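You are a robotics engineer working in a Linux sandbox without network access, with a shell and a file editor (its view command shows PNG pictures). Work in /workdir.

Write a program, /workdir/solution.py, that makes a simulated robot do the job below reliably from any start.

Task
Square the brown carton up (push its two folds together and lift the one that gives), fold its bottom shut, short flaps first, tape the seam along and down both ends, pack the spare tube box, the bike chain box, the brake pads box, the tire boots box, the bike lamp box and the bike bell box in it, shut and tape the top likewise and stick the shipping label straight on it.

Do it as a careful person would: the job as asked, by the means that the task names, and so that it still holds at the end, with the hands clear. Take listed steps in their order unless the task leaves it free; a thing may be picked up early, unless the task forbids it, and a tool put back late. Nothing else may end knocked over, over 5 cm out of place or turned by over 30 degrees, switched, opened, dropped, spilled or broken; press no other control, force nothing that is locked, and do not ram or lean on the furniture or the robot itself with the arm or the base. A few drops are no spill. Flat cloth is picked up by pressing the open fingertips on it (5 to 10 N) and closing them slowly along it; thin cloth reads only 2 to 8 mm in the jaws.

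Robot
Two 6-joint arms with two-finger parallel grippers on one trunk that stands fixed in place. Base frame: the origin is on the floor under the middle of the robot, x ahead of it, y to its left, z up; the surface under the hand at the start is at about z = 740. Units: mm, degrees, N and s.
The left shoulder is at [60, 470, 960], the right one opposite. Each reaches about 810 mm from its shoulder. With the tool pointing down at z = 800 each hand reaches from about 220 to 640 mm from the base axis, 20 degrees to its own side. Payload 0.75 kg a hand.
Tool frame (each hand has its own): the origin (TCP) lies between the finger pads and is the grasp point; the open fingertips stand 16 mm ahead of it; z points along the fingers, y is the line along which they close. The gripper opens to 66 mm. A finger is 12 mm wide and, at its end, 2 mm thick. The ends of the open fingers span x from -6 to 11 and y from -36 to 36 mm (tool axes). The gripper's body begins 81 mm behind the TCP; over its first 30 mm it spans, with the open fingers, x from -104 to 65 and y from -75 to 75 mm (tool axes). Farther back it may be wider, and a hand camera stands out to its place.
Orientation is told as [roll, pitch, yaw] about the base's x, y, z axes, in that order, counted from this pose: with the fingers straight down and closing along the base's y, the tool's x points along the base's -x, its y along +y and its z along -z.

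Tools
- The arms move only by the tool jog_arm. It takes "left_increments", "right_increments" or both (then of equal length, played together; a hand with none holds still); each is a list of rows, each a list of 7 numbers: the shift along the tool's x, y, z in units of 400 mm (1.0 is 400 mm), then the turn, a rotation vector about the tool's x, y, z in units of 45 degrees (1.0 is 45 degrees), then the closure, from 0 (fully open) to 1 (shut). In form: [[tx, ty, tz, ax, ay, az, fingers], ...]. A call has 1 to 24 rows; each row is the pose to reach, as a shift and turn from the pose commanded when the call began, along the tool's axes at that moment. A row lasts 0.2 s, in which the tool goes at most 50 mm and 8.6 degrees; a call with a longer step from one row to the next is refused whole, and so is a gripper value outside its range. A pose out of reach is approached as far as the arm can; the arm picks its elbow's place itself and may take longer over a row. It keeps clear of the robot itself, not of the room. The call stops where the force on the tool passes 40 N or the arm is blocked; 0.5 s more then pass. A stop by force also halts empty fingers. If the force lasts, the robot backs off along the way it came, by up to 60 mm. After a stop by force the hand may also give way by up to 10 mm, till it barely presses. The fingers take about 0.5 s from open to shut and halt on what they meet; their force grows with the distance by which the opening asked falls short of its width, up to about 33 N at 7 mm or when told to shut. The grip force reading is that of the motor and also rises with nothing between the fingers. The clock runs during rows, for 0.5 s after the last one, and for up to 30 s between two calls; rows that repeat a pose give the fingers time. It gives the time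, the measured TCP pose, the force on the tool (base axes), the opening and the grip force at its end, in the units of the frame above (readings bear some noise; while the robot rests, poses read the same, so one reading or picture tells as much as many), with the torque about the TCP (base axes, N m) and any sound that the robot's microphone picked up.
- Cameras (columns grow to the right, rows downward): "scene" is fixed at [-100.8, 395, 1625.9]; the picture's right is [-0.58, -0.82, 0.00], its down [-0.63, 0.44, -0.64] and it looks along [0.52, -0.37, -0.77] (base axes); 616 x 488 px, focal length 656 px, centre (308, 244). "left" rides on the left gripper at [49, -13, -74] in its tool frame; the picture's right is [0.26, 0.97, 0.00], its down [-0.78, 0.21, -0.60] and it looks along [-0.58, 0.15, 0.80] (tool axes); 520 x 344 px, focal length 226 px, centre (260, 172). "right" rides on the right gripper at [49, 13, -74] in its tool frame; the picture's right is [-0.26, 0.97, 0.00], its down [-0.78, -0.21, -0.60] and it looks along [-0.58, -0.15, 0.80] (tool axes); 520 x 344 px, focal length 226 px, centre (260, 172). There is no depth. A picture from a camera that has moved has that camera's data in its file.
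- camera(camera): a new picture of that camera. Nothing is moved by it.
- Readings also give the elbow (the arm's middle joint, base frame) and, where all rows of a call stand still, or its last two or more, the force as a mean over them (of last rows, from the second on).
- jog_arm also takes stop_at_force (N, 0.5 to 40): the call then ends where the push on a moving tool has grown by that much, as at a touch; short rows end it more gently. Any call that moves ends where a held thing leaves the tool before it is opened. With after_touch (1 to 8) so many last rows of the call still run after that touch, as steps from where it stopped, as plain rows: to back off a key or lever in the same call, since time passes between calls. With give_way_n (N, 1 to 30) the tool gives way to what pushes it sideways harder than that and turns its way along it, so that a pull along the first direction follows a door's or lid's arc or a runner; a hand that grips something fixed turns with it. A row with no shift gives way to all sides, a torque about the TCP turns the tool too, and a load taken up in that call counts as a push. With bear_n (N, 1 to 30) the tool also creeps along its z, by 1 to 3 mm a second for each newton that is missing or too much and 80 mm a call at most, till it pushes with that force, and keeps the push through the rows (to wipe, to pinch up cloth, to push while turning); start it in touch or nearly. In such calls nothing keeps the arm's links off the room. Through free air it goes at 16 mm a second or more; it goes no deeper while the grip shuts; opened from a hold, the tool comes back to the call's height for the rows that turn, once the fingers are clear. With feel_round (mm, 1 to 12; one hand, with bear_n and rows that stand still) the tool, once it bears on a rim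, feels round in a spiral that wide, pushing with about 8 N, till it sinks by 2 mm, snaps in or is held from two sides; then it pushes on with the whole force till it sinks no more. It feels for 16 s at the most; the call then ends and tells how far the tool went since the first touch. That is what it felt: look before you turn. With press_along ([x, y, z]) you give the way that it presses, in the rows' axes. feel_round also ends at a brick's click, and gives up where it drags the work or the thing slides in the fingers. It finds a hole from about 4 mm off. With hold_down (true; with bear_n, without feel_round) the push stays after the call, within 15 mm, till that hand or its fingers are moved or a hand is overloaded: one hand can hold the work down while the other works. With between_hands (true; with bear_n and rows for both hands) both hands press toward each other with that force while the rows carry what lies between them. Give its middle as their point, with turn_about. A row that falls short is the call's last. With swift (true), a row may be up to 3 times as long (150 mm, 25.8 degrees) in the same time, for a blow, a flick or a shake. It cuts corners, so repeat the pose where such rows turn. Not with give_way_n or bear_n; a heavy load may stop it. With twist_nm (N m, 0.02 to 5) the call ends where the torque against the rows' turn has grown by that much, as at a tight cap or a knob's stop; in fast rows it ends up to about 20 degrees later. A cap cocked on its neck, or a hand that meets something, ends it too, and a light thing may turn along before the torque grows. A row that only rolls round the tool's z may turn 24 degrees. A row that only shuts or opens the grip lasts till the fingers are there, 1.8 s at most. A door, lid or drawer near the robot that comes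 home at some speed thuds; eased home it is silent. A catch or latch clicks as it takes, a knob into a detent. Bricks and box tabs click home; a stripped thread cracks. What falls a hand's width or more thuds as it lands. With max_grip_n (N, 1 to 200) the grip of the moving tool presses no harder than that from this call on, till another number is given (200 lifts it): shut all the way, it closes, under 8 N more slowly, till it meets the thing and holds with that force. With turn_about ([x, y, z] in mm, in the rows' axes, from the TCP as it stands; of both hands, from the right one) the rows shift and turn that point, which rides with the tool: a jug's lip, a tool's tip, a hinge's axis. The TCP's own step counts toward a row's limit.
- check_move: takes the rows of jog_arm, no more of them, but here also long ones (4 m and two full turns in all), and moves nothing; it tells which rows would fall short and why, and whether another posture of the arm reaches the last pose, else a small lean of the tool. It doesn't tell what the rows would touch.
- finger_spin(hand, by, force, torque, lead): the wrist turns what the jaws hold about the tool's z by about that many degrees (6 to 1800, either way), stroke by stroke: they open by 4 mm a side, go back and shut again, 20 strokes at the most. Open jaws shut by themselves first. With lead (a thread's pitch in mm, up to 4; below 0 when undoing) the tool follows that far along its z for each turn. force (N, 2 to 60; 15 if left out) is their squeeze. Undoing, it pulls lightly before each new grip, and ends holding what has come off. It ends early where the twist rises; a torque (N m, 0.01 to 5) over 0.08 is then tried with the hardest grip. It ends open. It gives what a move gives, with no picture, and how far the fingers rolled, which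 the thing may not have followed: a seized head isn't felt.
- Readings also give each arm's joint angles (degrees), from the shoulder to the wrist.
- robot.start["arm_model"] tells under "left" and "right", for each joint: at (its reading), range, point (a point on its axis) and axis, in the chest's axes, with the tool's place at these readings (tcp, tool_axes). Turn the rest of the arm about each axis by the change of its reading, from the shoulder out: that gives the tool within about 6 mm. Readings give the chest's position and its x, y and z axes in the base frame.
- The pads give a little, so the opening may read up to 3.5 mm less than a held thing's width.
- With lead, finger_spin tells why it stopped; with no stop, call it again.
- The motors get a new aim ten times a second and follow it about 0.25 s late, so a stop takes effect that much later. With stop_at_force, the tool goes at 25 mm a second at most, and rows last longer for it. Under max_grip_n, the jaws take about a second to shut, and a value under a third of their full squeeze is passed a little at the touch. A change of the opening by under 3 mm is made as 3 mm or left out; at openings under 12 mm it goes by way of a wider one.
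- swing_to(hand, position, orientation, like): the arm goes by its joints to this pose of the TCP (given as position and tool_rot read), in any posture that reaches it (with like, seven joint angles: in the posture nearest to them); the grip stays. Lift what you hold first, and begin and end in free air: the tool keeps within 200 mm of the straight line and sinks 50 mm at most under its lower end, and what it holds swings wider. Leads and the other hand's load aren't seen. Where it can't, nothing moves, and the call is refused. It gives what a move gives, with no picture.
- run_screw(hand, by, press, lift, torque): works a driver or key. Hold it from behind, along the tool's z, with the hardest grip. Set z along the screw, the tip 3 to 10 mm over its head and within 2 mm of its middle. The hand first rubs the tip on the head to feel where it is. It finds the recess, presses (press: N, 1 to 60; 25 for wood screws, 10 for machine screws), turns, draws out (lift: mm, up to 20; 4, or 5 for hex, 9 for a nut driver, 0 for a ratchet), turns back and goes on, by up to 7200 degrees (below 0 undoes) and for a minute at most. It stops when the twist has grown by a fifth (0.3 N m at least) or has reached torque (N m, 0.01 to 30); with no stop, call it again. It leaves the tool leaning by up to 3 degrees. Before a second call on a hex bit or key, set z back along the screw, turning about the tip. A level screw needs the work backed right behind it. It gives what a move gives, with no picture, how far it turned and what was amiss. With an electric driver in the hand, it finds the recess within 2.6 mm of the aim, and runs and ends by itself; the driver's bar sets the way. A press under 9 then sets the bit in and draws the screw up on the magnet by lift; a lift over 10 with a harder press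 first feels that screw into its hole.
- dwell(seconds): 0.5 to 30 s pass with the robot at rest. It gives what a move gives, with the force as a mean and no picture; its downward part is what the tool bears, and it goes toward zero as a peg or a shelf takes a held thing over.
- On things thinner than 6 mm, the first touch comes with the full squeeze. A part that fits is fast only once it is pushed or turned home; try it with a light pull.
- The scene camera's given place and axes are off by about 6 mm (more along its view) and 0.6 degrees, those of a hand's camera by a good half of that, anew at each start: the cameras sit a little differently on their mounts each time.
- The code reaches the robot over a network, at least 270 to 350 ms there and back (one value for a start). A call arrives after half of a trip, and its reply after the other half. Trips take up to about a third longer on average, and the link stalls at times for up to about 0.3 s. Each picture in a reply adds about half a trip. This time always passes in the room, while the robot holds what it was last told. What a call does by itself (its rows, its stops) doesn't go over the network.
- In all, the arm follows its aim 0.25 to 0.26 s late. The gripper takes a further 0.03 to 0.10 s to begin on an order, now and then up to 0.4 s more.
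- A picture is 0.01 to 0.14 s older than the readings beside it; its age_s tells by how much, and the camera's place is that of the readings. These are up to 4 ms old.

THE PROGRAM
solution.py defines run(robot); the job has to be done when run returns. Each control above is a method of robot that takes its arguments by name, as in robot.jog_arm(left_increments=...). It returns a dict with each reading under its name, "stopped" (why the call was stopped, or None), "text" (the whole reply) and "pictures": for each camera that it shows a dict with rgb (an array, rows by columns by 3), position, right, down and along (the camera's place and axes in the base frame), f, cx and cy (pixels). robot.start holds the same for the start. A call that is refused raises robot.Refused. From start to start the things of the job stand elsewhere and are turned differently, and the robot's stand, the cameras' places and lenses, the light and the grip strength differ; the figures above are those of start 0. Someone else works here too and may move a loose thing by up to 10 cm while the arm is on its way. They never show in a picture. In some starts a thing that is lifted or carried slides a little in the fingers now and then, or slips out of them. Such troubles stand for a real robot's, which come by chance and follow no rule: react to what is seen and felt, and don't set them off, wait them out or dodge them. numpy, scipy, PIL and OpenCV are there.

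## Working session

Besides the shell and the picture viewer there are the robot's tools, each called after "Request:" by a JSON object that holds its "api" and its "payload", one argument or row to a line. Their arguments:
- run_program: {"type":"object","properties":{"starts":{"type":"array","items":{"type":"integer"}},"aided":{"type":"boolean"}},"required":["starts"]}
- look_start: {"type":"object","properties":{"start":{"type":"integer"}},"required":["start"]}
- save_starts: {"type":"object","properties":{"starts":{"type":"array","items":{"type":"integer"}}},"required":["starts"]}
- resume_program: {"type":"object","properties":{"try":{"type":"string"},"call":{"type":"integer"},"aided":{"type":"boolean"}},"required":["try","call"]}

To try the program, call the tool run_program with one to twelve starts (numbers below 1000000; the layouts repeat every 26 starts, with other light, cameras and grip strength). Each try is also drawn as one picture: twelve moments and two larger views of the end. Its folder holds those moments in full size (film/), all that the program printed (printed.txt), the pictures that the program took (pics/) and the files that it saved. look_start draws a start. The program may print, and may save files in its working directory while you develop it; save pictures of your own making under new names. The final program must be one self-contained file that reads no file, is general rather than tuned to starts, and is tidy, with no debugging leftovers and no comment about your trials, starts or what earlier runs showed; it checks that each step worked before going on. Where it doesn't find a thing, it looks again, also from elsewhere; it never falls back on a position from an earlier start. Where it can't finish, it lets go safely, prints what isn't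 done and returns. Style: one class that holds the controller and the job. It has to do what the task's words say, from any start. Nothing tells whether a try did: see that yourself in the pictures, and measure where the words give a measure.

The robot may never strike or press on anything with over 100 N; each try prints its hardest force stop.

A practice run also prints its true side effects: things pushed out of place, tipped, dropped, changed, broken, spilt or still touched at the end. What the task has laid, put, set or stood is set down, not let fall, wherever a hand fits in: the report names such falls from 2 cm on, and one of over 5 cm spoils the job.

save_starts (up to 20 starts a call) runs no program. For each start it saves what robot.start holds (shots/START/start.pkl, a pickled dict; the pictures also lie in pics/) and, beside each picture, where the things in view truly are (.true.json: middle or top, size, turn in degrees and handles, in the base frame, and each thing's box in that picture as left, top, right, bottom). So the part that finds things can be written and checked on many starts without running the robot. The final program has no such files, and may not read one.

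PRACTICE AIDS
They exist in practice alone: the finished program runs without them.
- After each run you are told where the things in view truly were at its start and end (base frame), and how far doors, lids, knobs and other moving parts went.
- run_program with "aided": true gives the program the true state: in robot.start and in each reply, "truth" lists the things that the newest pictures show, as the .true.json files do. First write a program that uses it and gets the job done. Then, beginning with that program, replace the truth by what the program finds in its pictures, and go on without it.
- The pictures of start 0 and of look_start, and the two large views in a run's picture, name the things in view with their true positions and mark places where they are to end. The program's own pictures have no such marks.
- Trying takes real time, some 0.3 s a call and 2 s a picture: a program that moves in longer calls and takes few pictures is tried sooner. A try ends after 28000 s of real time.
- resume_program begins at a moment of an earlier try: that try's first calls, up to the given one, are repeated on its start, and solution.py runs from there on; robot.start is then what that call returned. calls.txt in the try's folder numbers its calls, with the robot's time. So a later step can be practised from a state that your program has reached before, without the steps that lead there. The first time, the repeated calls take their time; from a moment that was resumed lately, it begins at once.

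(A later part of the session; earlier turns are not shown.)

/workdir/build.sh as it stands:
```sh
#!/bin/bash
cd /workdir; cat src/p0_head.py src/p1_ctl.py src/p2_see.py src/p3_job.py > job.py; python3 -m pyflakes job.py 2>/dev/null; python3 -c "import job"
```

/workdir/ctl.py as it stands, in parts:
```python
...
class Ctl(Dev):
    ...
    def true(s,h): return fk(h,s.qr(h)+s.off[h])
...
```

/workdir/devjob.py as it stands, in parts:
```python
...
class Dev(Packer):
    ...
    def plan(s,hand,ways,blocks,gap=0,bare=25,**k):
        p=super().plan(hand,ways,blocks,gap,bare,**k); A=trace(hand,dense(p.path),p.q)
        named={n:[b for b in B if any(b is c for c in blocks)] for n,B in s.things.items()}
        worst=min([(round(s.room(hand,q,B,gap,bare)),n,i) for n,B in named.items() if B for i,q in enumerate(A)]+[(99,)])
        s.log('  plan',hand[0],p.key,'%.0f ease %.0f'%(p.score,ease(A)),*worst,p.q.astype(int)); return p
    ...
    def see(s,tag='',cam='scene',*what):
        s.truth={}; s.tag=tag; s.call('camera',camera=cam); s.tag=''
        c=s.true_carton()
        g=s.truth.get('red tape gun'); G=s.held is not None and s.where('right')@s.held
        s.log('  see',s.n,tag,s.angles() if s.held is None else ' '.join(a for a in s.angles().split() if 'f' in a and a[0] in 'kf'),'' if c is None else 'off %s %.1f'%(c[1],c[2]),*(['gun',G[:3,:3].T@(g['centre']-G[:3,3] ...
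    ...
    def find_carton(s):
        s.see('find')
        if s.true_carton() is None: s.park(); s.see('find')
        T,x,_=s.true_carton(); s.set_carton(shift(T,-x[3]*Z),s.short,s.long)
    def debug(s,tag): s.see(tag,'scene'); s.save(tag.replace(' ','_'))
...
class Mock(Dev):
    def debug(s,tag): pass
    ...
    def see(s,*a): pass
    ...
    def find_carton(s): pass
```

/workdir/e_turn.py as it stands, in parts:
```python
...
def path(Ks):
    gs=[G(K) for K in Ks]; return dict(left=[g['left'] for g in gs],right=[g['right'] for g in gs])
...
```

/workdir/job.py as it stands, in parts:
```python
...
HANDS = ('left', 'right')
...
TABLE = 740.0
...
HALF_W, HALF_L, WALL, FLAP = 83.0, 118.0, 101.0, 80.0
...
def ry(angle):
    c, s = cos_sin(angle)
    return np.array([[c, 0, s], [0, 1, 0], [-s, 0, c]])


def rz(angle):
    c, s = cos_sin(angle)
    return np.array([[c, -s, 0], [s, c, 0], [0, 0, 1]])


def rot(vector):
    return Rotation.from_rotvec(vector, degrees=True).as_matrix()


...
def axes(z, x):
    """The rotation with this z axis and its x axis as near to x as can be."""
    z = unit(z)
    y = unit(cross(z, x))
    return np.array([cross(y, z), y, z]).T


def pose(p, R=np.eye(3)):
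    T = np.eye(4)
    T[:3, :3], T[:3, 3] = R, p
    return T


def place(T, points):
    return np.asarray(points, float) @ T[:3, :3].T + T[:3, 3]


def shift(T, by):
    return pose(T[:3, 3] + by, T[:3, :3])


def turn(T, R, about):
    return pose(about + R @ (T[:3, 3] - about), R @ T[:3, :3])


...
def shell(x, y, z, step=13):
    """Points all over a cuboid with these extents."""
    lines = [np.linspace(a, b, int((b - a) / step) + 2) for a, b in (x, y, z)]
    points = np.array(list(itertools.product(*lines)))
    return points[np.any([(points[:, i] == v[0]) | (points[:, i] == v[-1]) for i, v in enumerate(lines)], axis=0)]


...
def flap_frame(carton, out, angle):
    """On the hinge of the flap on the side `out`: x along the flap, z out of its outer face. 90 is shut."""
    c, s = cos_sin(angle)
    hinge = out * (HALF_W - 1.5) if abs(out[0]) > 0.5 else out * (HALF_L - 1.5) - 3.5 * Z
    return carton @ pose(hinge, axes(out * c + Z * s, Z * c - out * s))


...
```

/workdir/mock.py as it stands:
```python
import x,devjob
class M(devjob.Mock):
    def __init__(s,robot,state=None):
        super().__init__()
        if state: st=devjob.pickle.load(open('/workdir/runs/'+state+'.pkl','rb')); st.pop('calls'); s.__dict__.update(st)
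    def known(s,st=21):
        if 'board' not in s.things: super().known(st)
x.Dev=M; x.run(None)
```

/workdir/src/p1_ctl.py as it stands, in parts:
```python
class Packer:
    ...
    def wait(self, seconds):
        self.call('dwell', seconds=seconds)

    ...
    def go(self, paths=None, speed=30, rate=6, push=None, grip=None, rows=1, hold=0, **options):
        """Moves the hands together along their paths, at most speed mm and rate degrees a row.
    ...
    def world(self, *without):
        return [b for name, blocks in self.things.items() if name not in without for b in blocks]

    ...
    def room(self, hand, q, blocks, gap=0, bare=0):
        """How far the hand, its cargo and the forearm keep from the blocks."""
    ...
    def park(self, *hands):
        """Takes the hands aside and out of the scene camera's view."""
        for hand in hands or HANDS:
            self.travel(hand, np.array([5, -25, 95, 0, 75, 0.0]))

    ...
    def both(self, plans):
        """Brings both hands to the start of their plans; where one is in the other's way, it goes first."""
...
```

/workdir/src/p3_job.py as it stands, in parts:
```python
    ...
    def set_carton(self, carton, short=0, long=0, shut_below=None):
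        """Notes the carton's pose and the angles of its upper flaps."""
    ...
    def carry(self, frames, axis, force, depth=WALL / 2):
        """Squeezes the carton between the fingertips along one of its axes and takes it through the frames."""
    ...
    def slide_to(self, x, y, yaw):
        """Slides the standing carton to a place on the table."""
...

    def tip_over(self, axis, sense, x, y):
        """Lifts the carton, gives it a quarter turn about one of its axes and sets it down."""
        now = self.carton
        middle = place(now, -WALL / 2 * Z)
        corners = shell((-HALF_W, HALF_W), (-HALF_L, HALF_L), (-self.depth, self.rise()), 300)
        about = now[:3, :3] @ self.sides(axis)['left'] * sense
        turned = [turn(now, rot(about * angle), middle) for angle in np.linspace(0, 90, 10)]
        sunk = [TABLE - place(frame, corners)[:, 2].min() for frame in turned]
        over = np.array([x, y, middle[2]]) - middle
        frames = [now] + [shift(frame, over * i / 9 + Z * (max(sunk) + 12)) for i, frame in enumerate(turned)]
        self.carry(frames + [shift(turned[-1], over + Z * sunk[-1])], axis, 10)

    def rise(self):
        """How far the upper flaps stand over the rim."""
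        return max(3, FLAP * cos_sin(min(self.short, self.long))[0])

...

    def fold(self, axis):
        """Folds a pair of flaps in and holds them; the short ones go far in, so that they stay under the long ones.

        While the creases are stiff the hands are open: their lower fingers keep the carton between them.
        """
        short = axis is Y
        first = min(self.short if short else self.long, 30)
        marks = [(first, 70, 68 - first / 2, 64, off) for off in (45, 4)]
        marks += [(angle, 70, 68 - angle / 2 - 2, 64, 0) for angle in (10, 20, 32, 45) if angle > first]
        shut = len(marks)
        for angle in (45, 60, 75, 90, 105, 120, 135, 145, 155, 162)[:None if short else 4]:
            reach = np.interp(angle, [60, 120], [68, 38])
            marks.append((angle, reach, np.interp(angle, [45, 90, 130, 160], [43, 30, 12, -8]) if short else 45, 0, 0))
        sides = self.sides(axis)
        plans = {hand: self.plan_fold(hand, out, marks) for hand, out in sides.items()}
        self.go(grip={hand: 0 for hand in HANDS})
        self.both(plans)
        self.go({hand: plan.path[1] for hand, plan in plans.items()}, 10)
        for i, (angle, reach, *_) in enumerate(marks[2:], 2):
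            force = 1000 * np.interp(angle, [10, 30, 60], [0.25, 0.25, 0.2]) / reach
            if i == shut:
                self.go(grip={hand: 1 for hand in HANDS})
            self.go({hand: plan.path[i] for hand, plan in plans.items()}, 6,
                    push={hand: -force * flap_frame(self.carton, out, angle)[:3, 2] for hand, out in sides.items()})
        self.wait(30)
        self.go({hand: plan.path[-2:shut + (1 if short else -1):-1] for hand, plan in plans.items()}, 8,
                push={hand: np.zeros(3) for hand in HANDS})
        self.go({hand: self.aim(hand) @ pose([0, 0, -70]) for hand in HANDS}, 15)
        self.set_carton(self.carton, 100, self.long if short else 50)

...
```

Request:
{"api": "resume_program", "payload": {
  "try": "runs/047_start21",
  "call": 112,
  "aided": true
}}

```text
start 21: the program ran to its end; ended at 468 s after 97 calls; force stops 0; side effects: none; picture: runs/056_start21/film.png
truly, at the start (base frame, mm): brown carton middle [405.0, 35.0, 742.0], turned -90.0 degrees; spare tube box middle [535.0, 345.0, 760.0], turned -4.0 degrees; brown carton inside top [360.0, 35.0, 823.0], turned -90.0 degrees; bike chain box middle [525.0, 240.0, 752.0], turned 3.0 degrees; brake pads box middle [410.0, 350.0, 751.0], turned 5.0 degrees; tire boots box middle [405.0, 245.0, 751.0], turned -6.0 degrees; bike lamp box middle [305.0, 345.0, 757.0], turned -86.0 degrees; bike bell box middle [305.0, 240.0, 759.0], turned -95.0 degrees; shipping label middle [490.0, -500.0, 815.0], turned -90.0 degrees; brown carton back bottom flap middle [314.0, -125.0, 751.0], turned to 0.0 degrees (shut 90.0, open 0.0); brown carton back wall middle [405.0, -125.0, 751.0], turned to 178.0 degrees (shut 90.0, open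 0.0); brown carton front bottom flap middle [314.0, 35.0, 742.0], turned to 0.0 degrees (shut 90.0, open 0.0); brown carton left bottom flap middle [318.0, 70.0, 748.0], turned to 0.0 degrees (shut 90.0, open 0.0); brown carton back top flap middle [496.0, -125.0, 751.0], turned to 0.0 degrees (shut 90.0, open 0.0); brown carton left wall middle [405.0, 70.0, 748.0], turned to 2.0 degrees (shut 90.0, open 0.0); brown carton front top flap middle [496.0, 35.0, 742.0], turned to 0.0 degrees (shut 90.0, open 0.0)
truly, at the end (base frame, mm): brown carton middle [344.0, -158.0, 871.0], turned -36.0 degrees; spare tube box middle [535.0, 345.0, 760.0], turned -4.0 degrees; brown carton inside top [392.0, -92.0, 916.0], turned -36.0 degrees; bike chain box middle [525.0, 240.0, 752.0], turned 3.0 degrees; brake pads box middle [410.0, 350.0, 751.0], turned 5.0 degrees; tire boots box middle [405.0, 246.0, 751.0], turned -5.0 degrees; bike lamp box middle [305.0, 345.0, 757.0], turned -86.0 degrees; bike bell box middle [305.0, 240.0, 759.0], turned -95.0 degrees; shipping label middle [490.0, -500.0, 815.0], turned -90.0 degrees; brown carton front bottom flap middle [368.0, -125.0, 922.0], turned to 90.6 degrees (shut 90.0, open 0.0); brown carton right bottom flap middle [456.0, -138.0, 911.0], turned to 100.8 degrees (shut 90.0, open 0.0); label feeder middle [516.0, -500.0, 777.0], turned -90.0 degrees; red tape gun middle [444.0, -353.0, 769.0], turned 8.0 degrees
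truly, parts that move: brown carton back bottom flap turns from 90 (shut) to 0 (open) degrees: 0 at the start, 0 to 90.8 on the way, 90.7 at the end; brown carton back wall turns from 90 (shut) to 0 (open) degrees: 178 at the start, 91.3 to 178 on the way, 91.3 at the end; brown carton front bottom flap turns from 90 (shut) to 0 (open) degrees: 0 at the start, 0 to 90.7 on the way, 90.6 at the end; brown carton left bottom flap turns from 90 (shut) to 0 (open) degrees: 0 at the start, 0 to 100.1 on the way, 100.1 at the end; brown carton back top flap turns from 90 (shut) to 0 (open) degrees: 0 at the start, 0 to 1.3 on the way, 1.1 at the end; brown carton left wall turns from 90 (shut) to 0 (open) degrees: 2 at the start, 2 to 88.7 on the way, 88.7 at the end; brown carton front top flap turns from 90 (shut) to 0 (open) degrees: 0 at the start, 0 to 2 on the way, 1.2 at the end; brown carton right bottom flap turns from 90 (shut) to 0 (open) degrees: 99.4 at the start, 99.4 to 100.8 on the way, 100.8 at the end
```

```bash
cd /workdir && W=170 ./last.sh 4 0.8 280,100,520,320 | grep -v SAVED | tail -n +16
```

```text
#133 roller[-3 -151 -56]g21.7 T0.36
#134 roller[-1 -132 -60]g21.7 T0.29
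#135 roller[4 -119 -58]g23.1 T1.14
#136 roller[4 -118 -28]g23.1 T1.19 rip
#137 roller[4 -116 -1]g23.1 T1.10 rip, rip
  see 138 far up kbf=90 fbf=90 off [-2.  -0.2 -0.3  1.4] 0.6 gun [ 0.   3.3 -0.3] 90
#139 roller[7 -108 16]g22.0 T0.20
#140 roller[1 -112 16]g22.0 T0.30
#141 roller[1 -112 13]g22.0 T0.76 rip
  see 142 over kbf=90 fbf=90 off [-1.7  0.5 -0.4  0.8] 0.6 gun [ 2.3 -0.7 -0.1] 90
#143 roller[3 -37 14]g22.0 T0.35 rip, rip, rip, rip
#144 roller[2 -24 14]g22.0 T0.21
  see 145 mid kbf=90 fbf=90 off [-1.7  0.5 -0.4  0.8] 0.6 gun [ 2.8 -0.4  0. ] 90
#146 l[323 -39 940]e[0 0 -1]F[1 -6 -3]
#147 l[244 21 986]e[1 1 0]F[3 -10 0]
  plan l (30, 1) 17 ease 17 99 [  43   46   44 -139  -63   26]
#148 l[244 22 985]e[1 2 -1]F[3 -11 1]
#152 l[447 -74 926]e[-1 -2 2]F[1 -2 4]
#153 l[447 -74 923]e[-2 -2 -1]F[-2 3 18]
  see 154 hold kbf=90 ktf=1 fbf=90 ftf=1 off [-1.   1.2 -0.3  0.7] 0.6 gun [ 2.1 -1.1 -0.1] 90
#155 roller[2 18 13]g22.0 T0.55 rip, rip
#156 roller[-3 60 8]g22.4 T0.72 rip, rip
#157 roller[-3 98 5]g22.4 T0.81 rip, rip
  see 158 edge kbf=90 ktf=0 fbf=90 ftf=2 off [-1.9  0.2 -0.2  0.7] 0.6 gun [-0.3  1.9  1.9] 89
#159 roller[-3 107 4]g22.8 T0.75
#160 roller[-2 116 13]g21.7 T0.39 rip
#161 roller[0 124 14]g21.7 T0.57
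#162 roller[-1 134 7]g21.7 T0.49
#163 roller[0 135 -7]g21.7 T0.40
#164 roller[4 122 -9]g22.8 T1.16 rip
  see 165 round kbf=90 ktf=0 fbf=90 ftf=2 off [-1.9 -0.2 -0.1  0.7] 0.6 gun [ 3.5 -3.1  0.9] 91
#166 roller[2 122 -32]g22.8 T1.09 rip
#167 roller[2 122 -63]g22.8 T1.08
  see 168 down kbf=90 ktf=0 fbf=90 ftf=1 off [-1.9 -0.3 -0.2  0.7] 0.6 gun [ 4.8 -2.9  0.1] 91
#169 roller[2 119 -63]g22.8 T0.38
#170 roller[3 123 -60]g22.8 T0.31
#171 roller[2 127 -60]g22.8 T0.34
#172 roller[3 131 -58]g22.8 T0.43
#173 roller[4 136 -56]g22.8 T0.44
#174 roller[5 140 -54]g22.8 T0.50
#175 roller[-1 161 59]g22.4 T0.29 snap
#176 l[446 -74 972]e[-3 -2 -2]F[15 -15 1]
  see 177 taped kbf=90 ktf=1 fbf=90 ftf=1 off [-0.9  0.5 -0.1  0.7] 0.6 gun [ 4.2 -2.8  0.2] 90
  refused swing_to it found no way there; nothing moved
  refused swing_to it found no way there; nothing moved
#187 roller[-127 -317 -105]g22.0 T0.52
#188 roller[-116 -327 -183]g21.7 T0.44
#189 r[417 -372 755]e[1 1 0]F[-1 0 4]g56
#190 r[403 -375 818]e[0 0 1]F[6 2 -8]g56
#191 r[411 -373 934]e[2 0 2]F[7 2 -6]g56
  see 197 back fbf=90 rbf=100 off [-1.1  0.9 -0.   0.7] 0.5
  plan r (3, 300) 30 ease 41 50 long flaps 0 [  4  23 100  72  70  91]
  see 201 end kbf=90 kw=91 fbf=90 rbf=100 rtf=0 rw=88 off [-0.3  0.9 -0.2  0.8] 0.5
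  plan l (1, 260) 30 ease 45 70 long flaps 0 [67 10 93 -8 50  2]
  see 207 end kbf=90 kw=91 fbf=90 lbf=100 ltf=0 lw=88 rbf=100 off [-1.   0.4  0.1  0.7] 0.6
```

View /workdir/v/a.png

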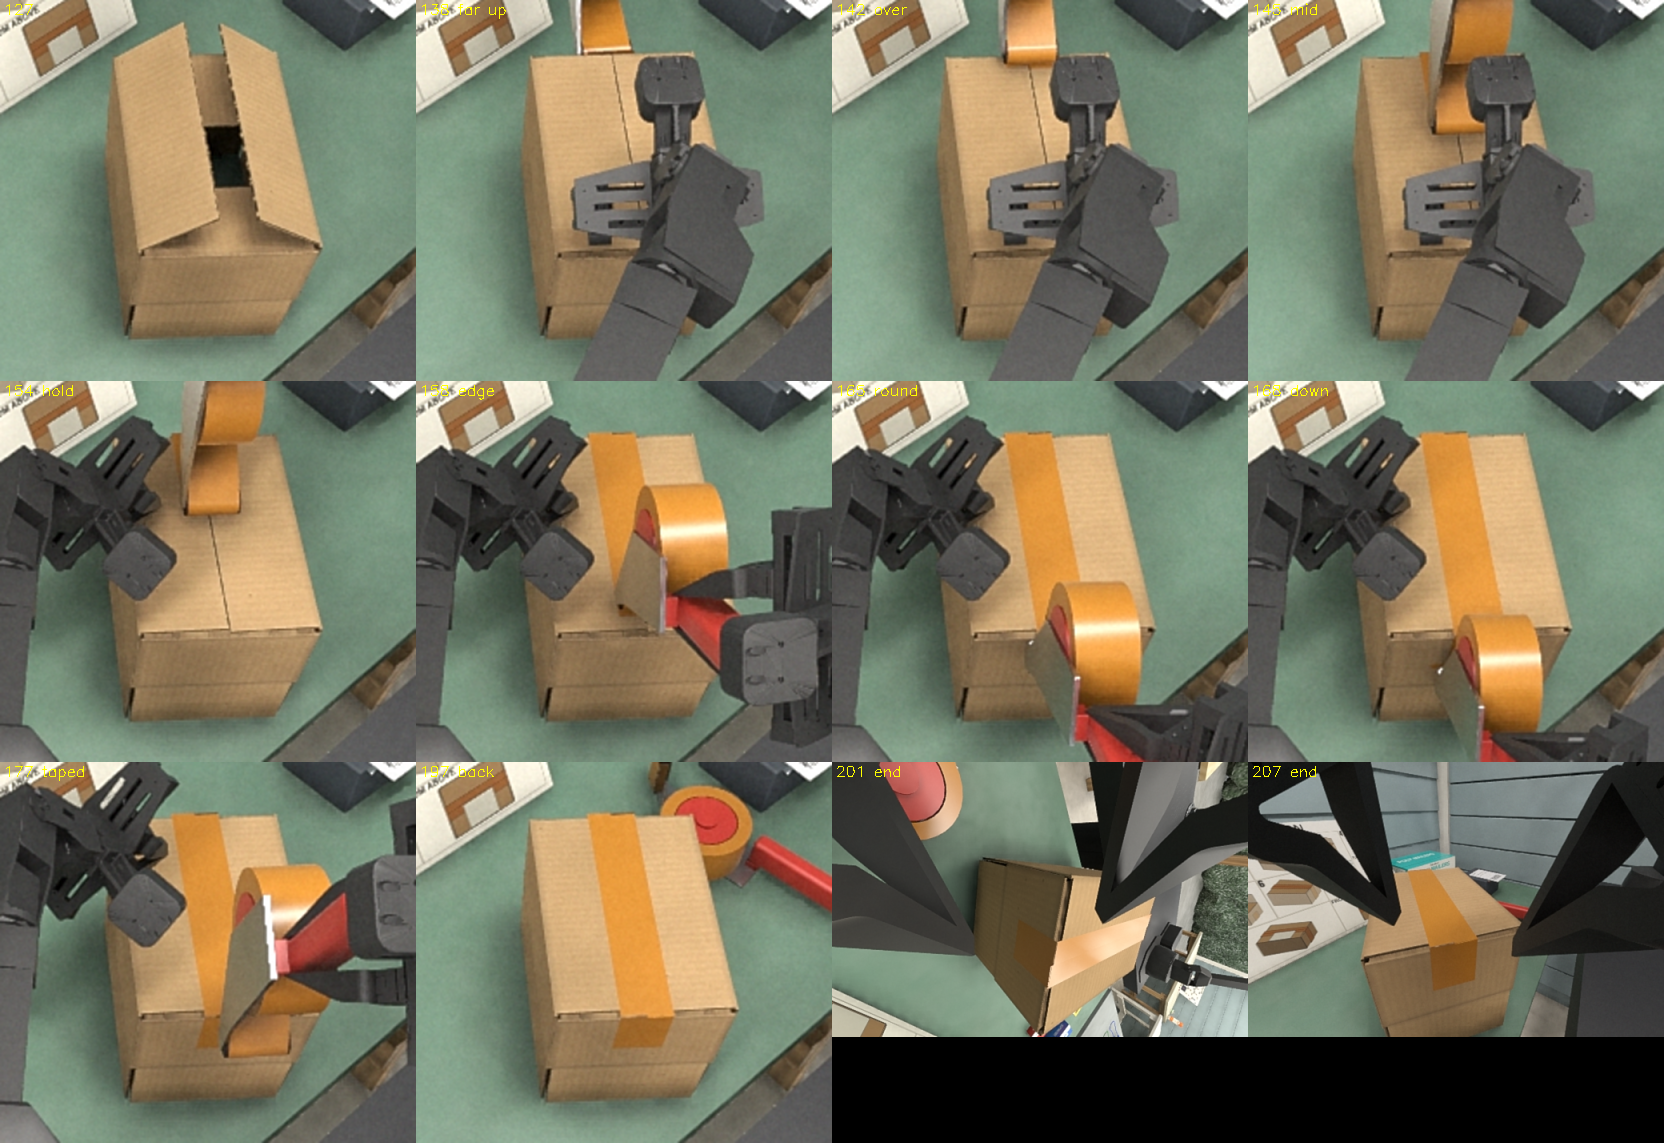

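```bash
cd /workdir
cp x.py e_tape2.py
python3 - <<'E'
p=open('src/p3_job.py').read()
a=p.index("    def tip_over(self"); b=p.index("    def rise(self)")
p=p[:a]+'''    def tip_over(self, x, y, depth):
        """Lifts the carton by its ends, at its centre of mass, tips it forward by a quarter turn and sets it down."""
        now = self.carton
        middle = place(now, -depth * Z)
        corners = shell((-HALF_W, HALF_W), (-HALF_L, HALF_L), (-self.depth, self.rise()), 300)
        about = now[:3, :3] @ self.sides(Y)['left']
        turned = [turn(now, rot(about * angle), middle) for angle in np.linspace(0, 90, 10)]
        sunk = [TABLE - place(frame, corners)[:, 2].min() for frame in turned]
        over = np.array([x, y, middle[2]]) - middle
        frames = [now] + [shift(frame, over * i / 9 + Z * (max(sunk) + 12)) for i, frame in enumerate(turned)]
        self.carry(frames + [shift(turned[-1], over + Z * sunk[-1])], Y, 10, depth)

    def turn_over(self, x, y):
        self.tip_over(x, y, 62)
        self.find_carton()
        self.tip_over(x, y, 62)
        self.set_carton(self.carton @ pose(-WALL * Z, ry(180)), 0, 0, shut_below=True)
        self.find_carton()

    def splay(self, axis, angle):
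        """Pinches a pair of flaps by their edges and bends them out till they stay so, to give the hand room."""
        sides, angles, plans = self.sides(axis), np.linspace(0, -angle, 8), {}

        def pinch(out, angle, reach, side, flip):
            return flap_frame(self.carton, out, angle) @ pose([reach, 0, 0], rz(side) @ axes(-X, flip * Y))

        for hand, out in sides.items():
            marks = [(0, 125), *((a, 70) for a in angles), (-0.6 * angle, 70), (-0.6 * angle, 115)]
            ways = {way: [pinch(out, *mark, *way) for mark in marks]
                    for way in itertools.product((0, -15, 15, -30, 30), (1, -1))}
            plans[hand] = self.plan(hand, ways, self.world('short flaps' if axis is Y else 'long flaps'), 40)
        self.go(grip={hand: 0.4 for hand in HANDS})
        self.both(plans)
        self.go({hand: plan.path[1] for hand, plan in plans.items()}, 8)
        self.go(grip={hand: 1 for hand in HANDS}, hold=4)
        for i in range(2, 9):
            self.go({hand: plan.path[i] for hand, plan in plans.items()}, 6, 3)
            self.debug('splay')
        self.wait(30)
        self.go({hand: plan.path[-2] for hand, plan in plans.items()}, 6, 3)
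        self.go(grip={hand: 0.4 for hand in HANDS}, hold=3)
        self.go({hand: plan.path[-1] for hand, plan in plans.items()}, 8)
        self.set_carton(self.carton, *((-0.6 * angle, self.long) if axis is Y else (self.short, -0.6 * angle)))

'''+p[b:]
open('src/p3_job.py','w').write(p)
E
cat > x.py <<'E'
from devjob import *
def run(robot):
    d=Dev(robot,'056_start21/back'); s=d; d.verbose=0
    d.find_carton()
    d.slide_to(400,-30,0); d.debug('yaw0')
    d.turn_over(400,-30); d.debug('over'); d.verbose=1
    d.splay(Y,85); d.park(); d.debug('splayed')
E
./build.sh; python3 mock.py
```

```text
  plan l (-45, 1) 13 ease 14 40 platform 0 [ 60  18 124 150  23 -13]
  plan r (-75, -1) 17 ease 18 43 gun 0 [  8  47  82 -97 -81  60]
  plan l (30, -1) 5 ease 6 30 bike chain box 16 [ 37  16 125 -61 -21 -86]
  plan r (-45, 1) 8 ease 9 25 gun 16 [  31   14  139  -32  -35 -129]
  plan l (120, -1) 5 ease 6 15 bike chain box 14 [ 37  22 126 -48 -24 -99]
  plan r (-135, 1) 10 ease 11 7 gun 14 [  31   22  139  -27  -41 -135]
  plan l (0, -1) 19 ease 23 17 tire boots box 16 [48 32 59  0 87 48]
  plan r (15, 1) 1 ease 21 0 gun 16 [ 48  16  87 -12  66  52]
#40 l[400 124 805]e[0 0 0]F[1 -1 0]g40 r[400 -184 805]e[0 0 0]F[-1 -1 0]g40
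#51 l[396 87 894]e[0 0 0]F[1 -1 0]g40 r[400 -146 894]e[0 0 0]F[-1 -1 0]g40
#52 l[396 87 894]e[0 0 0]F[1 -1 0] r[400 -146 894]e[0 0 0]F[-1 -1 0]
#53 l[396 98 893]e[0 0 0]F[1 -1 0] r[400 -158 893]e[0 0 0]F[-1 -1 0]
#54 l[396 109 890]e[0 0 0]F[1 -1 0] r[400 -169 889]e[0 0 0]F[-1 -1 0]
#55 l[396 119 884]e[0 0 0]F[1 -1 0] r[400 -178 884]e[0 0 0]F[-1 -1 0]
#56 l[396 127 876]e[0 0 0]F[1 -1 0] r[400 -187 876]e[0 0 0]F[-1 -1 0]
#57 l[396 134 867]e[0 0 0]F[1 -1 0] r[400 -193 867]e[0 0 0]F[-1 -1 0]
#58 l[396 138 856]e[0 0 0]F[1 -1 0] r[400 -198 856]e[0 0 0]F[-1 -1 0]
#59 l[396 140 845]e[0 0 0]F[1 -1 0] r[400 -200 845]e[0 0 0]F[-1 -1 0]
#61 l[396 128 874]e[0 0 0]F[1 -1 0] r[400 -188 874]e[0 0 0]F[-1 -1 0]
#62 l[396 128 874]e[0 0 0]F[1 -1 0]g40 r[400 -188 874]e[0 0 0]F[-1 -1 0]g40
#63 l[396 163 903]e[0 0 0]F[1 -1 0]g40 r[400 -223 902]e[0 0 0]F[-1 -1 0]g40
```

```bash
cd /workdir && sed -i 's/400,-30/400,-15/g; s/splay(Y,85)/splay(Y,78)/' x.py && python3 mock.py | grep plan
```

```text
  plan l (-60, 1) 15 ease 15 30 platform 0 [ 56  22 126 146  41  -3]
  plan r (-75, -1) 17 ease 18 43 gun 0 [  8  47  82 -97 -81  60]
  plan l (30, -1) 4 ease 5 29 bike chain box 16 [ 35  15 127 -62 -22 -86]
  plan r (-45, 1) 6 ease 7 25 gun 16 [  34   15  137  -29  -33 -130]
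  plan l (120, -1) 6 ease 7 11 bike chain box 14 [  35   21  128  -50  -26 -100]
  plan r (-135, 1) 8 ease 9 7 gun 14 [  34   22  137  -24  -40 -136]
  plan l (0, -1) 19 ease 22 37 tire boots box 9 [47 30 64  0 85 47]
  plan r (0, 1) 9 ease 23 5 gun 9 [44 25 72  0 82 44]
```

Request:
{"api": "resume_program", "payload": {
  "try": "runs/056_start21",
  "call": 197,
  "aided": true
}}

```text
start 21: the program ran to its end; ended at 620 s after 78 calls; force stops 0; side effects: none; picture: runs/057_start21/film.png
truly, at the start (base frame, mm): brown carton middle [405.0, 35.0, 742.0], turned -90.0 degrees; spare tube box middle [535.0, 345.0, 760.0], turned -4.0 degrees; brown carton inside top [360.0, 35.0, 823.0], turned -90.0 degrees; bike chain box middle [525.0, 240.0, 752.0], turned 3.0 degrees; brake pads box middle [410.0, 350.0, 751.0], turned 5.0 degrees; tire boots box middle [405.0, 245.0, 751.0], turned -6.0 degrees; bike lamp box middle [305.0, 345.0, 757.0], turned -86.0 degrees; bike bell box middle [305.0, 240.0, 759.0], turned -95.0 degrees; shipping label middle [490.0, -500.0, 815.0], turned -90.0 degrees; brown carton back bottom flap middle [314.0, -125.0, 751.0], turned to 0.0 degrees (shut 90.0, open 0.0); brown carton back wall middle [405.0, -125.0, 751.0], turned to 178.0 degrees (shut 90.0, open 0.0); brown carton front bottom flap middle [314.0, 35.0, 742.0], turned to 0.0 degrees (shut 90.0, open 0.0); brown carton left bottom flap middle [318.0, 70.0, 748.0], turned to 0.0 degrees (shut 90.0, open 0.0); brown carton back top flap middle [496.0, -125.0, 751.0], turned to 0.0 degrees (shut 90.0, open 0.0); brown carton left wall middle [405.0, 70.0, 748.0], turned to 2.0 degrees (shut 90.0, open 0.0); brown carton front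 top flap middle [496.0, 35.0, 742.0], turned to 0.0 degrees (shut 90.0, open 0.0)
truly, at the end (base frame, mm): brown carton middle [485.0, -17.0, 792.0], turned -93.0 degrees; spare tube box middle [535.0, 345.0, 760.0], turned -4.0 degrees; brown carton inside top [404.0, -13.0, 748.0], turned -93.0 degrees; bike chain box middle [525.0, 240.0, 752.0], turned 3.0 degrees; brake pads box middle [410.0, 350.0, 751.0], turned 5.0 degrees; tire boots box middle [405.0, 246.0, 751.0], turned -5.0 degrees; bike lamp box middle [305.0, 345.0, 757.0], turned -86.0 degrees; bike bell box middle [305.0, 240.0, 759.0], turned -95.0 degrees; shipping label middle [490.0, -500.0, 815.0], turned -90.0 degrees; brown carton right top flap middle [398.0, -160.0, 868.0], turned to -44.7 degrees (shut 90.0, open 0.0); label feeder middle [516.0, -500.0, 777.0], turned -90.0 degrees; red tape gun middle [444.0, -351.0, 769.0], turned 7.0 degrees
truly, parts that move: brown carton back bottom flap turns from 90 (shut) to 0 (open) degrees: 0 at the start, 0 to 90.8 on the way, 90.6 at the end; brown carton back wall turns from 90 (shut) to 0 (open) degrees: 178 at the start, 91.3 to 178 on the way, 91.3 at the end; brown carton front bottom flap turns from 90 (shut) to 0 (open) degrees: 0 at the start, 0 to 90.7 on the way, 90.5 at the end; brown carton left bottom flap turns from 90 (shut) to 0 (open) degrees: 0 at the start, 0 to 100.1 on the way, 96.5 at the end; brown carton back top flap turns from 90 (shut) to 0 (open) degrees: 0 at the start, 0 to 1.8 on the way, 0.8 at the end; brown carton left wall turns from 90 (shut) to 0 (open) degrees: 2 at the start, 2 to 88.7 on the way, 88.7 at the end; brown carton front top flap turns from 90 (shut) to 0 (open) degrees: 0 at the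 start, 0 to 1.6 on the way, 1.2 at the end; brown carton right bottom flap turns from 90 (shut) to 0 (open) degrees: 99.4 at the start, 95.9 to 100.8 on the way, 95.9 at the end
```

```bash
cd /workdir && W=170 ./last.sh 5 0.7 180,60,560,380 | grep -v plan
```

```text
runs/057_start21
resumed 056_start21/back
  see 198 find kbf=90 fbf=90 ftf=1 lbf=100 rbf=100 off [-1.1  0.6 -0.1  0.8] 0.6
  see 211 find kbf=90 kw=91 fbf=90 lbf=100 ltf=0 lw=88 rbf=100 rw=88 off [-0.1  0.1  0.1  0.7] 0.7
  see 212 yaw0 kbf=90 kw=91 fbf=90 lbf=100 ltf=0 lw=88 rbf=100 rw=88 off [0.  0.  0.  0.7] 0.7
SAVED yaw0 call 212
  see 224 find kbf=90 fbf=90 lbf=98 ltf=0 lw=88 rbf=99 rtf=0 off [ 1.3 -0.6 -1.8  0.4] 0.7
  see 240 find fbf=90 lbf=96 ltf=0 lw=88 rbf=98 rtf=0 rw=88 off [ 2.8 -1.1 -0.5 -1.2] 0.5
  see 241 over fbf=90 lbf=96 ltf=0 lw=88 rbf=98 rtf=0 rw=88 off [-0.  -0.   0.  -1.2] 0.5
SAVED over call 241
#242 l[402 139 804]e[-2 0 -1]F[6 -3 -6]g40 r[395 -170 805]e[-1 0 0]F[10 4 -6]g40
#253 l[402 99 895]e[-1 -2 0]F[0 -2 4]g40 r[394 -131 895]e[-1 2 0]F[2 1 4]g40
#254 l[402 99 892]e[-1 -1 -3]F[6 -7 8]g2 r[394 -131 895]e[-1 1 0]F[-3 -4 5]g2
#255 l[404 111 892]e[1 0 -2]F[11 -10 -2]g2 r[394 -141 894]e[0 2 0]F[8 8 2]g2
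  see 256 splay ktf=0 kw=91 ftf=1 lbf=96 ltf=-10 lw=88 rbf=98 rtf=-9 rw=88 off [ 1.5  1.1 -0.3 -1. ] 0.7
SAVED splay call 256
#257 l[404 120 890]e[1 -1 -1]F[10 -8 -3]g2 r[393 -150 891]e[-1 3 1]F[9 8 -1]g2
  see 258 splay ktf=0 ftf=1 lbf=96 ltf=-20 lw=88 rbf=98 rtf=-20 rw=88 off [ 1.3  1.8 -0.6 -0.9] 0.6
SAVED splay call 258
#259 l[404 129 885]e[0 -1 -1]F[10 -6 0]g2 r[393 -160 887]e[-1 2 1]F[8 6 -1]g2
  see 260 splay ktf=0 ftf=1 lbf=96 ltf=-31 lw=88 rbf=98 rtf=-32 rw=88 off [ 0.7  1.3 -0.4 -0.9] 0.7
SAVED splay call 260
#261 l[404 138 878]e[0 0 -1]F[1 -1 4]g2 r[393 -169 880]e[-1 1 1]F[1 2 3]g2
  see 262 splay ktf=0 kw=91 ftf=1 lbf=96 ltf=-42 lw=88 rbf=97 rtf=-43 rw=88 off [ 0.2  1.1 -0.4 -0.8] 0.8
SAVED splay call 262
#263 l[405 145 871]e[1 0 0]F[2 -1 3]g2 r[393 -176 871]e[0 1 1]F[1 2 4]g2
  see 264 splay ftf=1 lbf=96 ltf=-54 lw=88 rbf=97 rtf=-54 rw=88 off [ 1.4  1.6 -0.7 -1.2] 0.7
SAVED splay call 264
#265 l[406 151 861]e[1 1 -1]F[2 -2 3]g2 r[393 -181 862]e[0 1 0]F[1 1 5]g2
  see 266 splay lbf=96 ltf=-65 lw=88 rbf=97 rtf=-65 rw=88 off [ 1.6  1.8 -0.6 -1.2] 0.4
SAVED splay call 266
#267 l[405 154 851]e[0 1 0]F[-6 1 5]g2 r[393 -185 852]e[0 0 0]F[-5 -1 4]g2
  see 268 splay lbf=96 ltf=-76 lw=88 rbf=97 rtf=-76 rw=88 off [ 0.7  1.8 -0.6 -1.2] 0.4
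SAVED splay call 268
#270 l[404 141 877]e[0 1 -1]F[1 1 0]g2 r[393 -171 877]e[0 1 0]F[-2 0 0]g2
#271 l[406 140 878]e[1 1 1]F[0 0 -6]g39 r[393 -171 877]e[0 0 0]F[2 1 -5]g40
#272 l[405 173 908]e[-1 1 -1]F[8 -4 -4]g39 r[392 -204 907]e[0 0 -1]F[9 4 -4]g40
  see 275 splayed rtf=-44 
SAVED splayed call 275
```

View /workdir/v/a.png

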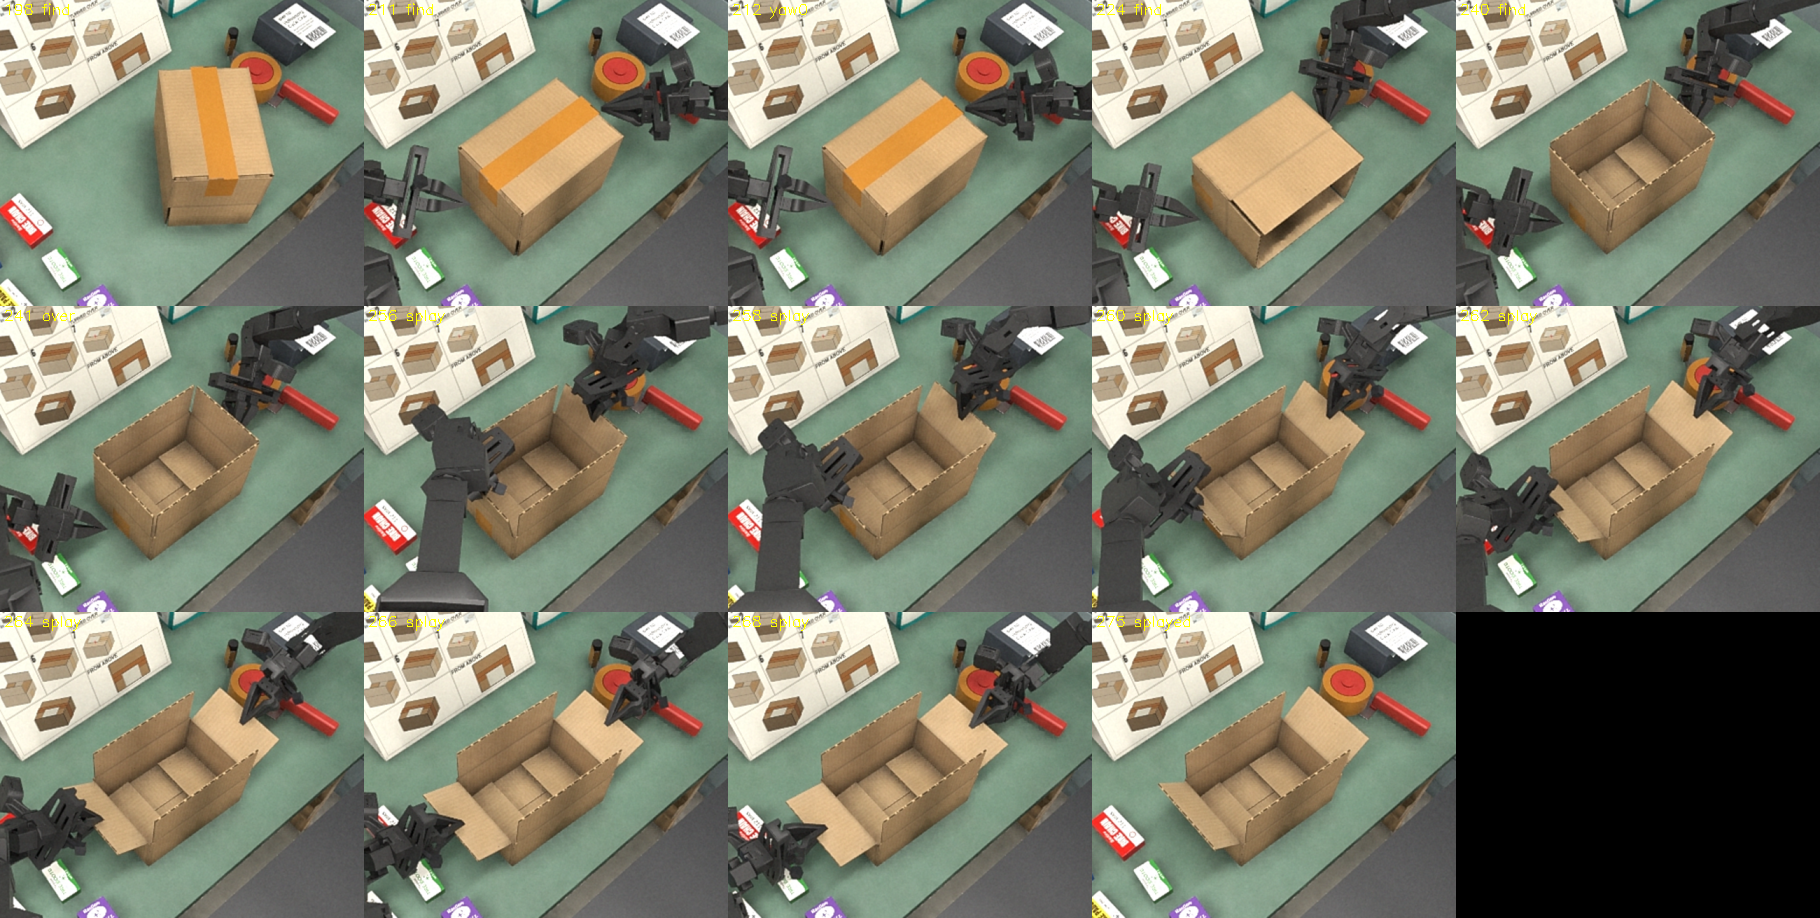

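```bash
cd /workdir
python3 - <<'E'
import json,glob,numpy as np
names=['spare tube box','bike chain box','brake pads box','tire boots box','bike lamp box','bike bell box']
for st in range(0,22):
    T={}
    for f in glob.glob(f'shots/{st}/pics/*.true.json'):
        J=json.load(open(f))
        for t in (J if isinstance(J,list) else J.get('things',J.get('truth',[]))): T[t['name']]=t
    print(st,' '.join('%s(%d,%d,%d)'%(n.split()[1][:4],*T[n]['centre'][:2],T[n]['yaw']) for n in names if n in T))
print(T['bike lamp box'],T['bike bell box'],T.get('shipping label'))
E
```

```text
0 tube(580,362,8) chai(567,252,6) pads(394,343,-19) boot(421,217,-2) lamp(387,424,-95) bell(303,253,-113)
1 tube(579,356,-11) chai(540,231,12) pads(439,336,14) boot(422,253,-18) lamp(343,391,-71)
2 tube(568,375,6) chai(515,221,-5) pads(411,313,-2) boot(411,242,4) lamp(323,349,-101) bell(319,261,-88)
3 tube(645,327,-7) chai(656,207,18) pads(525,395,-23) boot(481,231,8) lamp(384,389,-96) bell(376,255,-101)
4 tube(721,306,-12) chai(664,187,-4) pads(533,357,-25) boot(552,239,-11) lamp(391,391,-92) bell(413,225,-100)
5 tube(463,436,7) chai(518,245,15) pads(506,358,1) boot(409,239,-10) lamp(344,334,-110) bell(272,249,-94)
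6 tube(570,347,0) chai(529,238,-19) pads(403,336,-15) boot(382,225,2) lamp(295,374,-87) bell(281,246,-94)
7 tube(702,389,3) chai(704,273,30) pads(566,392,22) boot(584,293,-14) lamp(431,423,-66) bell(446,257,-80)
8 tube(538,418,4) chai(565,260,13) pads(389,413,4) boot(453,308,-2) lamp(294,437,-124) bell(319,303,-91)
9 tube(522,356,6) chai(562,236,34) pads(403,330,2) boot(411,250,-9) lamp(298,396,-66) bell(303,236,-125)
10 tube(675,351,12) chai(582,258,-8) pads(448,385,32) boot(471,273,-11) lamp(348,388,-105) bell(363,246,-101)
11 tube(465,436,-13) chai(546,258,16) pads(527,350,-10) boot(399,292,30) lamp(286,362,-62) bell(309,246,-78)
12 tube(708,326,4) chai(640,209,-29) pads(541,352,-1) boot(488,274,-6) lamp(426,358,-82) bell(397,231,-109)
13 tube(532,344,10) chai(541,245,-6) pads(416,334,9) boot(430,253,-6) lamp(307,333,-85) bell(318,226,-106)
14 tube(554,367,-8) chai(561,244,-22) pads(409,353,21) boot(446,264,17) lamp(287,373,-82) bell(282,246,-84)
15 tube(549,388,-27) chai(563,269,-4) pads(399,332,28) boot(424,248,-8) lamp(307,321,-94) bell(310,237,-97)
16 tube(447,435,13) chai(517,240,18) pads(432,327,-9) boot(406,254,-13) lamp(322,363,-119) bell(300,248,-88)
17 tube(695,350,-32) chai(614,211,-20) pads(510,363,-2) boot(505,245,-6) lamp(417,353,-118) bell(417,229,-98)
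18 tube(621,405,-41) chai(609,297,-18) pads(483,448,13) boot(449,306,-17) lamp(365,378,-98) bell(352,299,-84)
19 tube(632,365,-17) chai(591,226,-22) pads(488,392,-11) boot(444,268,13) lamp(349,360,-111) bell(358,245,-98)
20 tube(554,352,15) chai(570,258,-13) pads(433,344,-22) boot(436,269,3) lamp(328,332,-96) bell(293,225,-97)
21 tube(535,345,-4) chai(525,240,3) pads(410,350,5) boot(405,245,-6) lamp(305,345,-86) bell(305,240,-95)
{'name': 'bike lamp box', 'centre': [305.0, 345.0, 757.0], 'size': [60.0, 45.0, 35.0], 'yaw': -86.0, 'tilt': 0, 'foot_top_z': [740.0, 775.0], 'box': [302, 0, 354, 19]} {'name': 'bike bell box', 'centre': [305.0, 240.0, 759.0], 'size': [55.0, 52.0, 38.0], 'yaw': -95.0, 'tilt': 0, 'foot_top_z': [740.0, 778.0]} {'name': 'shipping label', 'centre': [490.0, -500.0, 815.0], 'size': [76.0, 114.0, 0.0], 'yaw': -90.0, 'tilt': 0, 'foot_top_z': [814.0, 816.0]}
```

```bash
cd /workdir && python3 - <<'E'
p=open('src/p3_job.py').read()
p=p.replace("    def fold(self, axis):","    def fold(self, axis, last, hold=1):")
p=p.replace("for angle in (45, 60, 75, 90, 105, 120, 135, 145, 155, 162)[:None if short else 4]:","for angle in (*range(45, last - 4, 15), last):")
p=p.replace("""        self.wait(30)
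        self.go({hand: plan.path[-2:shut""","""        self.debug('held')
        for _ in range(hold):
            self.wait(30)
        self.go({hand: plan.path[-2:shut""")
p=p.replace("plan.path[-2:shut + (1 if short else -1):-1]","plan.path[-2:shut - 1:-1]")
open('src/p3_job.py','w').write(p)
E
cat > x.py <<'E'
from devjob import *
def run(robot):
    d=Dev(robot,'057_start21/over'); s=d; d.verbose=0
    for hold in (1,3,10):
        d.fold(Y,122,hold); d.see('rest'); d.wait(30); d.see('later'); d.find_carton(); d.short=30
E
./build.sh; python3 mock.py
```

```text
  plan l (16, -1) 15 ease 19 7 long flaps 12 [ 16  35  99  72  77 -37]
  plan r (16, 1) 15 ease 25 7 long flaps 12 [ 12  31 108  73  76 -41]
  plan l (16, -1) 15 ease 19 7 long flaps 10 [ 23  30  92  59  70 -15]
  plan r (16, 1) 15 ease 25 7 long flaps 10 [ 20  25 102  61  67 -19]
  plan l (16, -1) 15 ease 19 7 long flaps 10 [ 23  30  92  59  70 -15]
  plan r (16, 1) 15 ease 25 7 long flaps 10 [ 20  25 102  61  67 -19]
```

Request:
{"api": "resume_program", "payload": {
  "try": "runs/057_start21",
  "call": 241,
  "aided": true
}}

```text
start 21: the program ran to its end; ended at 1159 s after 83 calls; force stops 0; side effects: none; picture: runs/058_start21/film.png
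truly, at the start (base frame, mm): brown carton middle [405.0, 35.0, 742.0], turned -90.0 degrees; spare tube box middle [535.0, 345.0, 760.0], turned -4.0 degrees; brown carton inside top [360.0, 35.0, 823.0], turned -90.0 degrees; bike chain box middle [525.0, 240.0, 752.0], turned 3.0 degrees; brake pads box middle [410.0, 350.0, 751.0], turned 5.0 degrees; tire boots box middle [405.0, 245.0, 751.0], turned -6.0 degrees; bike lamp box middle [305.0, 345.0, 757.0], turned -86.0 degrees; bike bell box middle [305.0, 240.0, 759.0], turned -95.0 degrees; shipping label middle [490.0, -500.0, 815.0], turned -90.0 degrees; brown carton back bottom flap middle [314.0, -125.0, 751.0], turned to 0.0 degrees (shut 90.0, open 0.0); brown carton back wall middle [405.0, -125.0, 751.0], turned to 178.0 degrees (shut 90.0, open 0.0); brown carton front bottom flap middle [314.0, 35.0, 742.0], turned to 0.0 degrees (shut 90.0, open 0.0); brown carton left bottom flap middle [318.0, 70.0, 748.0], turned to 0.0 degrees (shut 90.0, open 0.0); brown carton back top flap middle [496.0, -125.0, 751.0], turned to 0.0 degrees (shut 90.0, open 0.0); brown carton left wall middle [405.0, 70.0, 748.0], turned to 2.0 degrees (shut 90.0, open 0.0); brown carton front top flap middle [496.0, 35.0, 742.0], turned to 0.0 degrees (shut 90.0, open 0.0)
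truly, at the end (base frame, mm): brown carton middle [488.0, -20.0, 792.0], turned -94.0 degrees; spare tube box middle [535.0, 345.0, 760.0], turned -4.0 degrees; bike chain box middle [525.0, 240.0, 752.0], turned 3.0 degrees; brake pads box middle [410.0, 350.0, 751.0], turned 5.0 degrees; tire boots box middle [405.0, 246.0, 751.0], turned -5.0 degrees; bike lamp box middle [305.0, 345.0, 757.0], turned -86.0 degrees; bike bell box middle [305.0, 240.0, 759.0], turned -95.0 degrees; shipping label middle [490.0, -500.0, 815.0], turned -90.0 degrees; brown carton left top flap middle [412.0, 61.0, 850.0], turned to 74.5 degrees (shut 90.0, open 0.0); brown carton right top flap middle [401.0, -94.0, 850.0], turned to 75.1 degrees (shut 90.0, open 0.0); brown carton front top flap middle [489.0, -20.0, 884.0], turned to -0.7 degrees (shut 90.0, open 0.0); brown carton right wall middle [399.0, -133.0, 792.0], turned to 88.7 degrees (shut 90.0, open 0.0); brown carton left wall middle [414.0, 100.0, 792.0], turned to 88.7 degrees (shut 90.0, open 0.0); brown carton back top flap middle [325.0, -13.0, 884.0], turned to 0.7 degrees (shut 90.0, open 0.0); brown carton left bottom flap middle [412.0, 60.0, 750.0], turned to 96.0 degrees (shut 90.0, open 0.0); brown carton right bottom flap middle [401.0, -92.0, 750.0], turned to 95.8 degrees (shut 90.0, open 0.0)
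truly, parts that move: brown carton back bottom flap turns from 90 (shut) to 0 (open) degrees: 0 at the start, 0 to 90.7 on the way, 90 at the end; brown carton back wall turns from 90 (shut) to 0 (open) degrees: 178 at the start, 91.3 to 178 on the way, 91.3 at the end; brown carton front bottom flap turns from 90 (shut) to 0 (open) degrees: 0 at the start, 0 to 90.6 on the way, 90 at the end; brown carton left bottom flap turns from 90 (shut) to 0 (open) degrees: 0 at the start, 0 to 100.1 on the way, 96 at the end; brown carton back top flap turns from 90 (shut) to 0 (open) degrees: 0 at the start, 0 to 1.1 on the way, 0.7 at the end; brown carton left wall turns from 90 (shut) to 0 (open) degrees: 2 at the start, 2 to 88.7 on the way, 88.7 at the end; brown carton front top flap turns from 90 (shut) to 0 (open) degrees: 0 at the start, -0.7 to 1.2 on the way, -0.7 at the end; brown carton right bottom flap turns from 90 (shut) to 0 (open) degrees: 100.8 at the start, 95.8 to 100.8 on the way, 95.8 at the end
```

```bash
cd /workdir && W=170 ./last.sh 4 0.6 180,60,560,380 | grep -v plan
```

```text
runs/058_start21
resumed 057_start21/over
  see 264 held ktf=0 kw=91 fbf=90 ftf=1 ltf=122 lw=88 rbf=97 rtf=122 off [ 3.3  0.7 -1.  -1.2] 0.6
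SAVED held call 264
  see 268 rest kbf=90 ktf=0 kw=91 fbf=90 ftf=0 ltf=74 lw=88 rbf=95 rtf=74 off [ 3.2  0.3 -0.8 -1.2] 0.7
  see 270 later kbf=90 ktf=0 kw=91 fbf=90 ftf=0 ltf=74 lw=88 rbf=95 rtf=74 off [ 3.2  0.3 -0.8 -1.2] 0.7
  see 271 find kbf=90 ktf=0 kw=91 fbf=90 ftf=0 ltf=74 lw=88 rbf=95 rtf=74 off [ 3.2  0.3 -0.8 -1.2] 0.7
  see 285 held ktf=0 kw=91 fbf=90 ftf=0 ltf=122 lw=88 rbf=95 rtf=123 off [ 0.3 -0.1 -0.1 -1.2] 0.7
SAVED held call 285
  see 291 rest kbf=90 ktf=0 kw=91 fbf=90 ftf=0 ltf=74 lw=88 rbf=95 rtf=74 off [-0.  -0.2  0.  -1.2] 0.8
  see 293 later kbf=90 ktf=0 kw=91 fbf=90 ftf=0 ltf=74 lw=88 rbf=95 rtf=74 off [-0.  -0.2  0.  -1.2] 0.8
  see 294 find kbf=90 ktf=0 kw=91 fbf=90 ftf=0 ltf=74 lw=88 rbf=95 rtf=74 off [-0.  -0.2  0.  -1.2] 0.8
  see 308 held ktf=0 kw=91 fbf=90 ftf=0 ltf=123 lw=88 rbf=95 rtf=124 off [ 0.3 -0.1 -0.1 -1.2] 0.7
SAVED held call 308
  see 321 rest kbf=90 ktf=0 kw=91 fbf=90 ftf=0 ltf=74 lw=88 rbf=95 rtf=75 off [ 0.5 -0.5 -0.3 -1.2] 0.6
  see 323 later kbf=90 ktf=0 kw=91 fbf=90 ftf=0 ltf=74 lw=88 rbf=95 rtf=75 off [ 0.5 -0.5 -0.3 -1.2] 0.6
  see 324 find kbf=90 ktf=0 kw=91 fbf=90 ftf=0 ltf=74 lw=88 rbf=95 rtf=75 off [ 0.5 -0.5 -0.3 -1.2] 0.6
```

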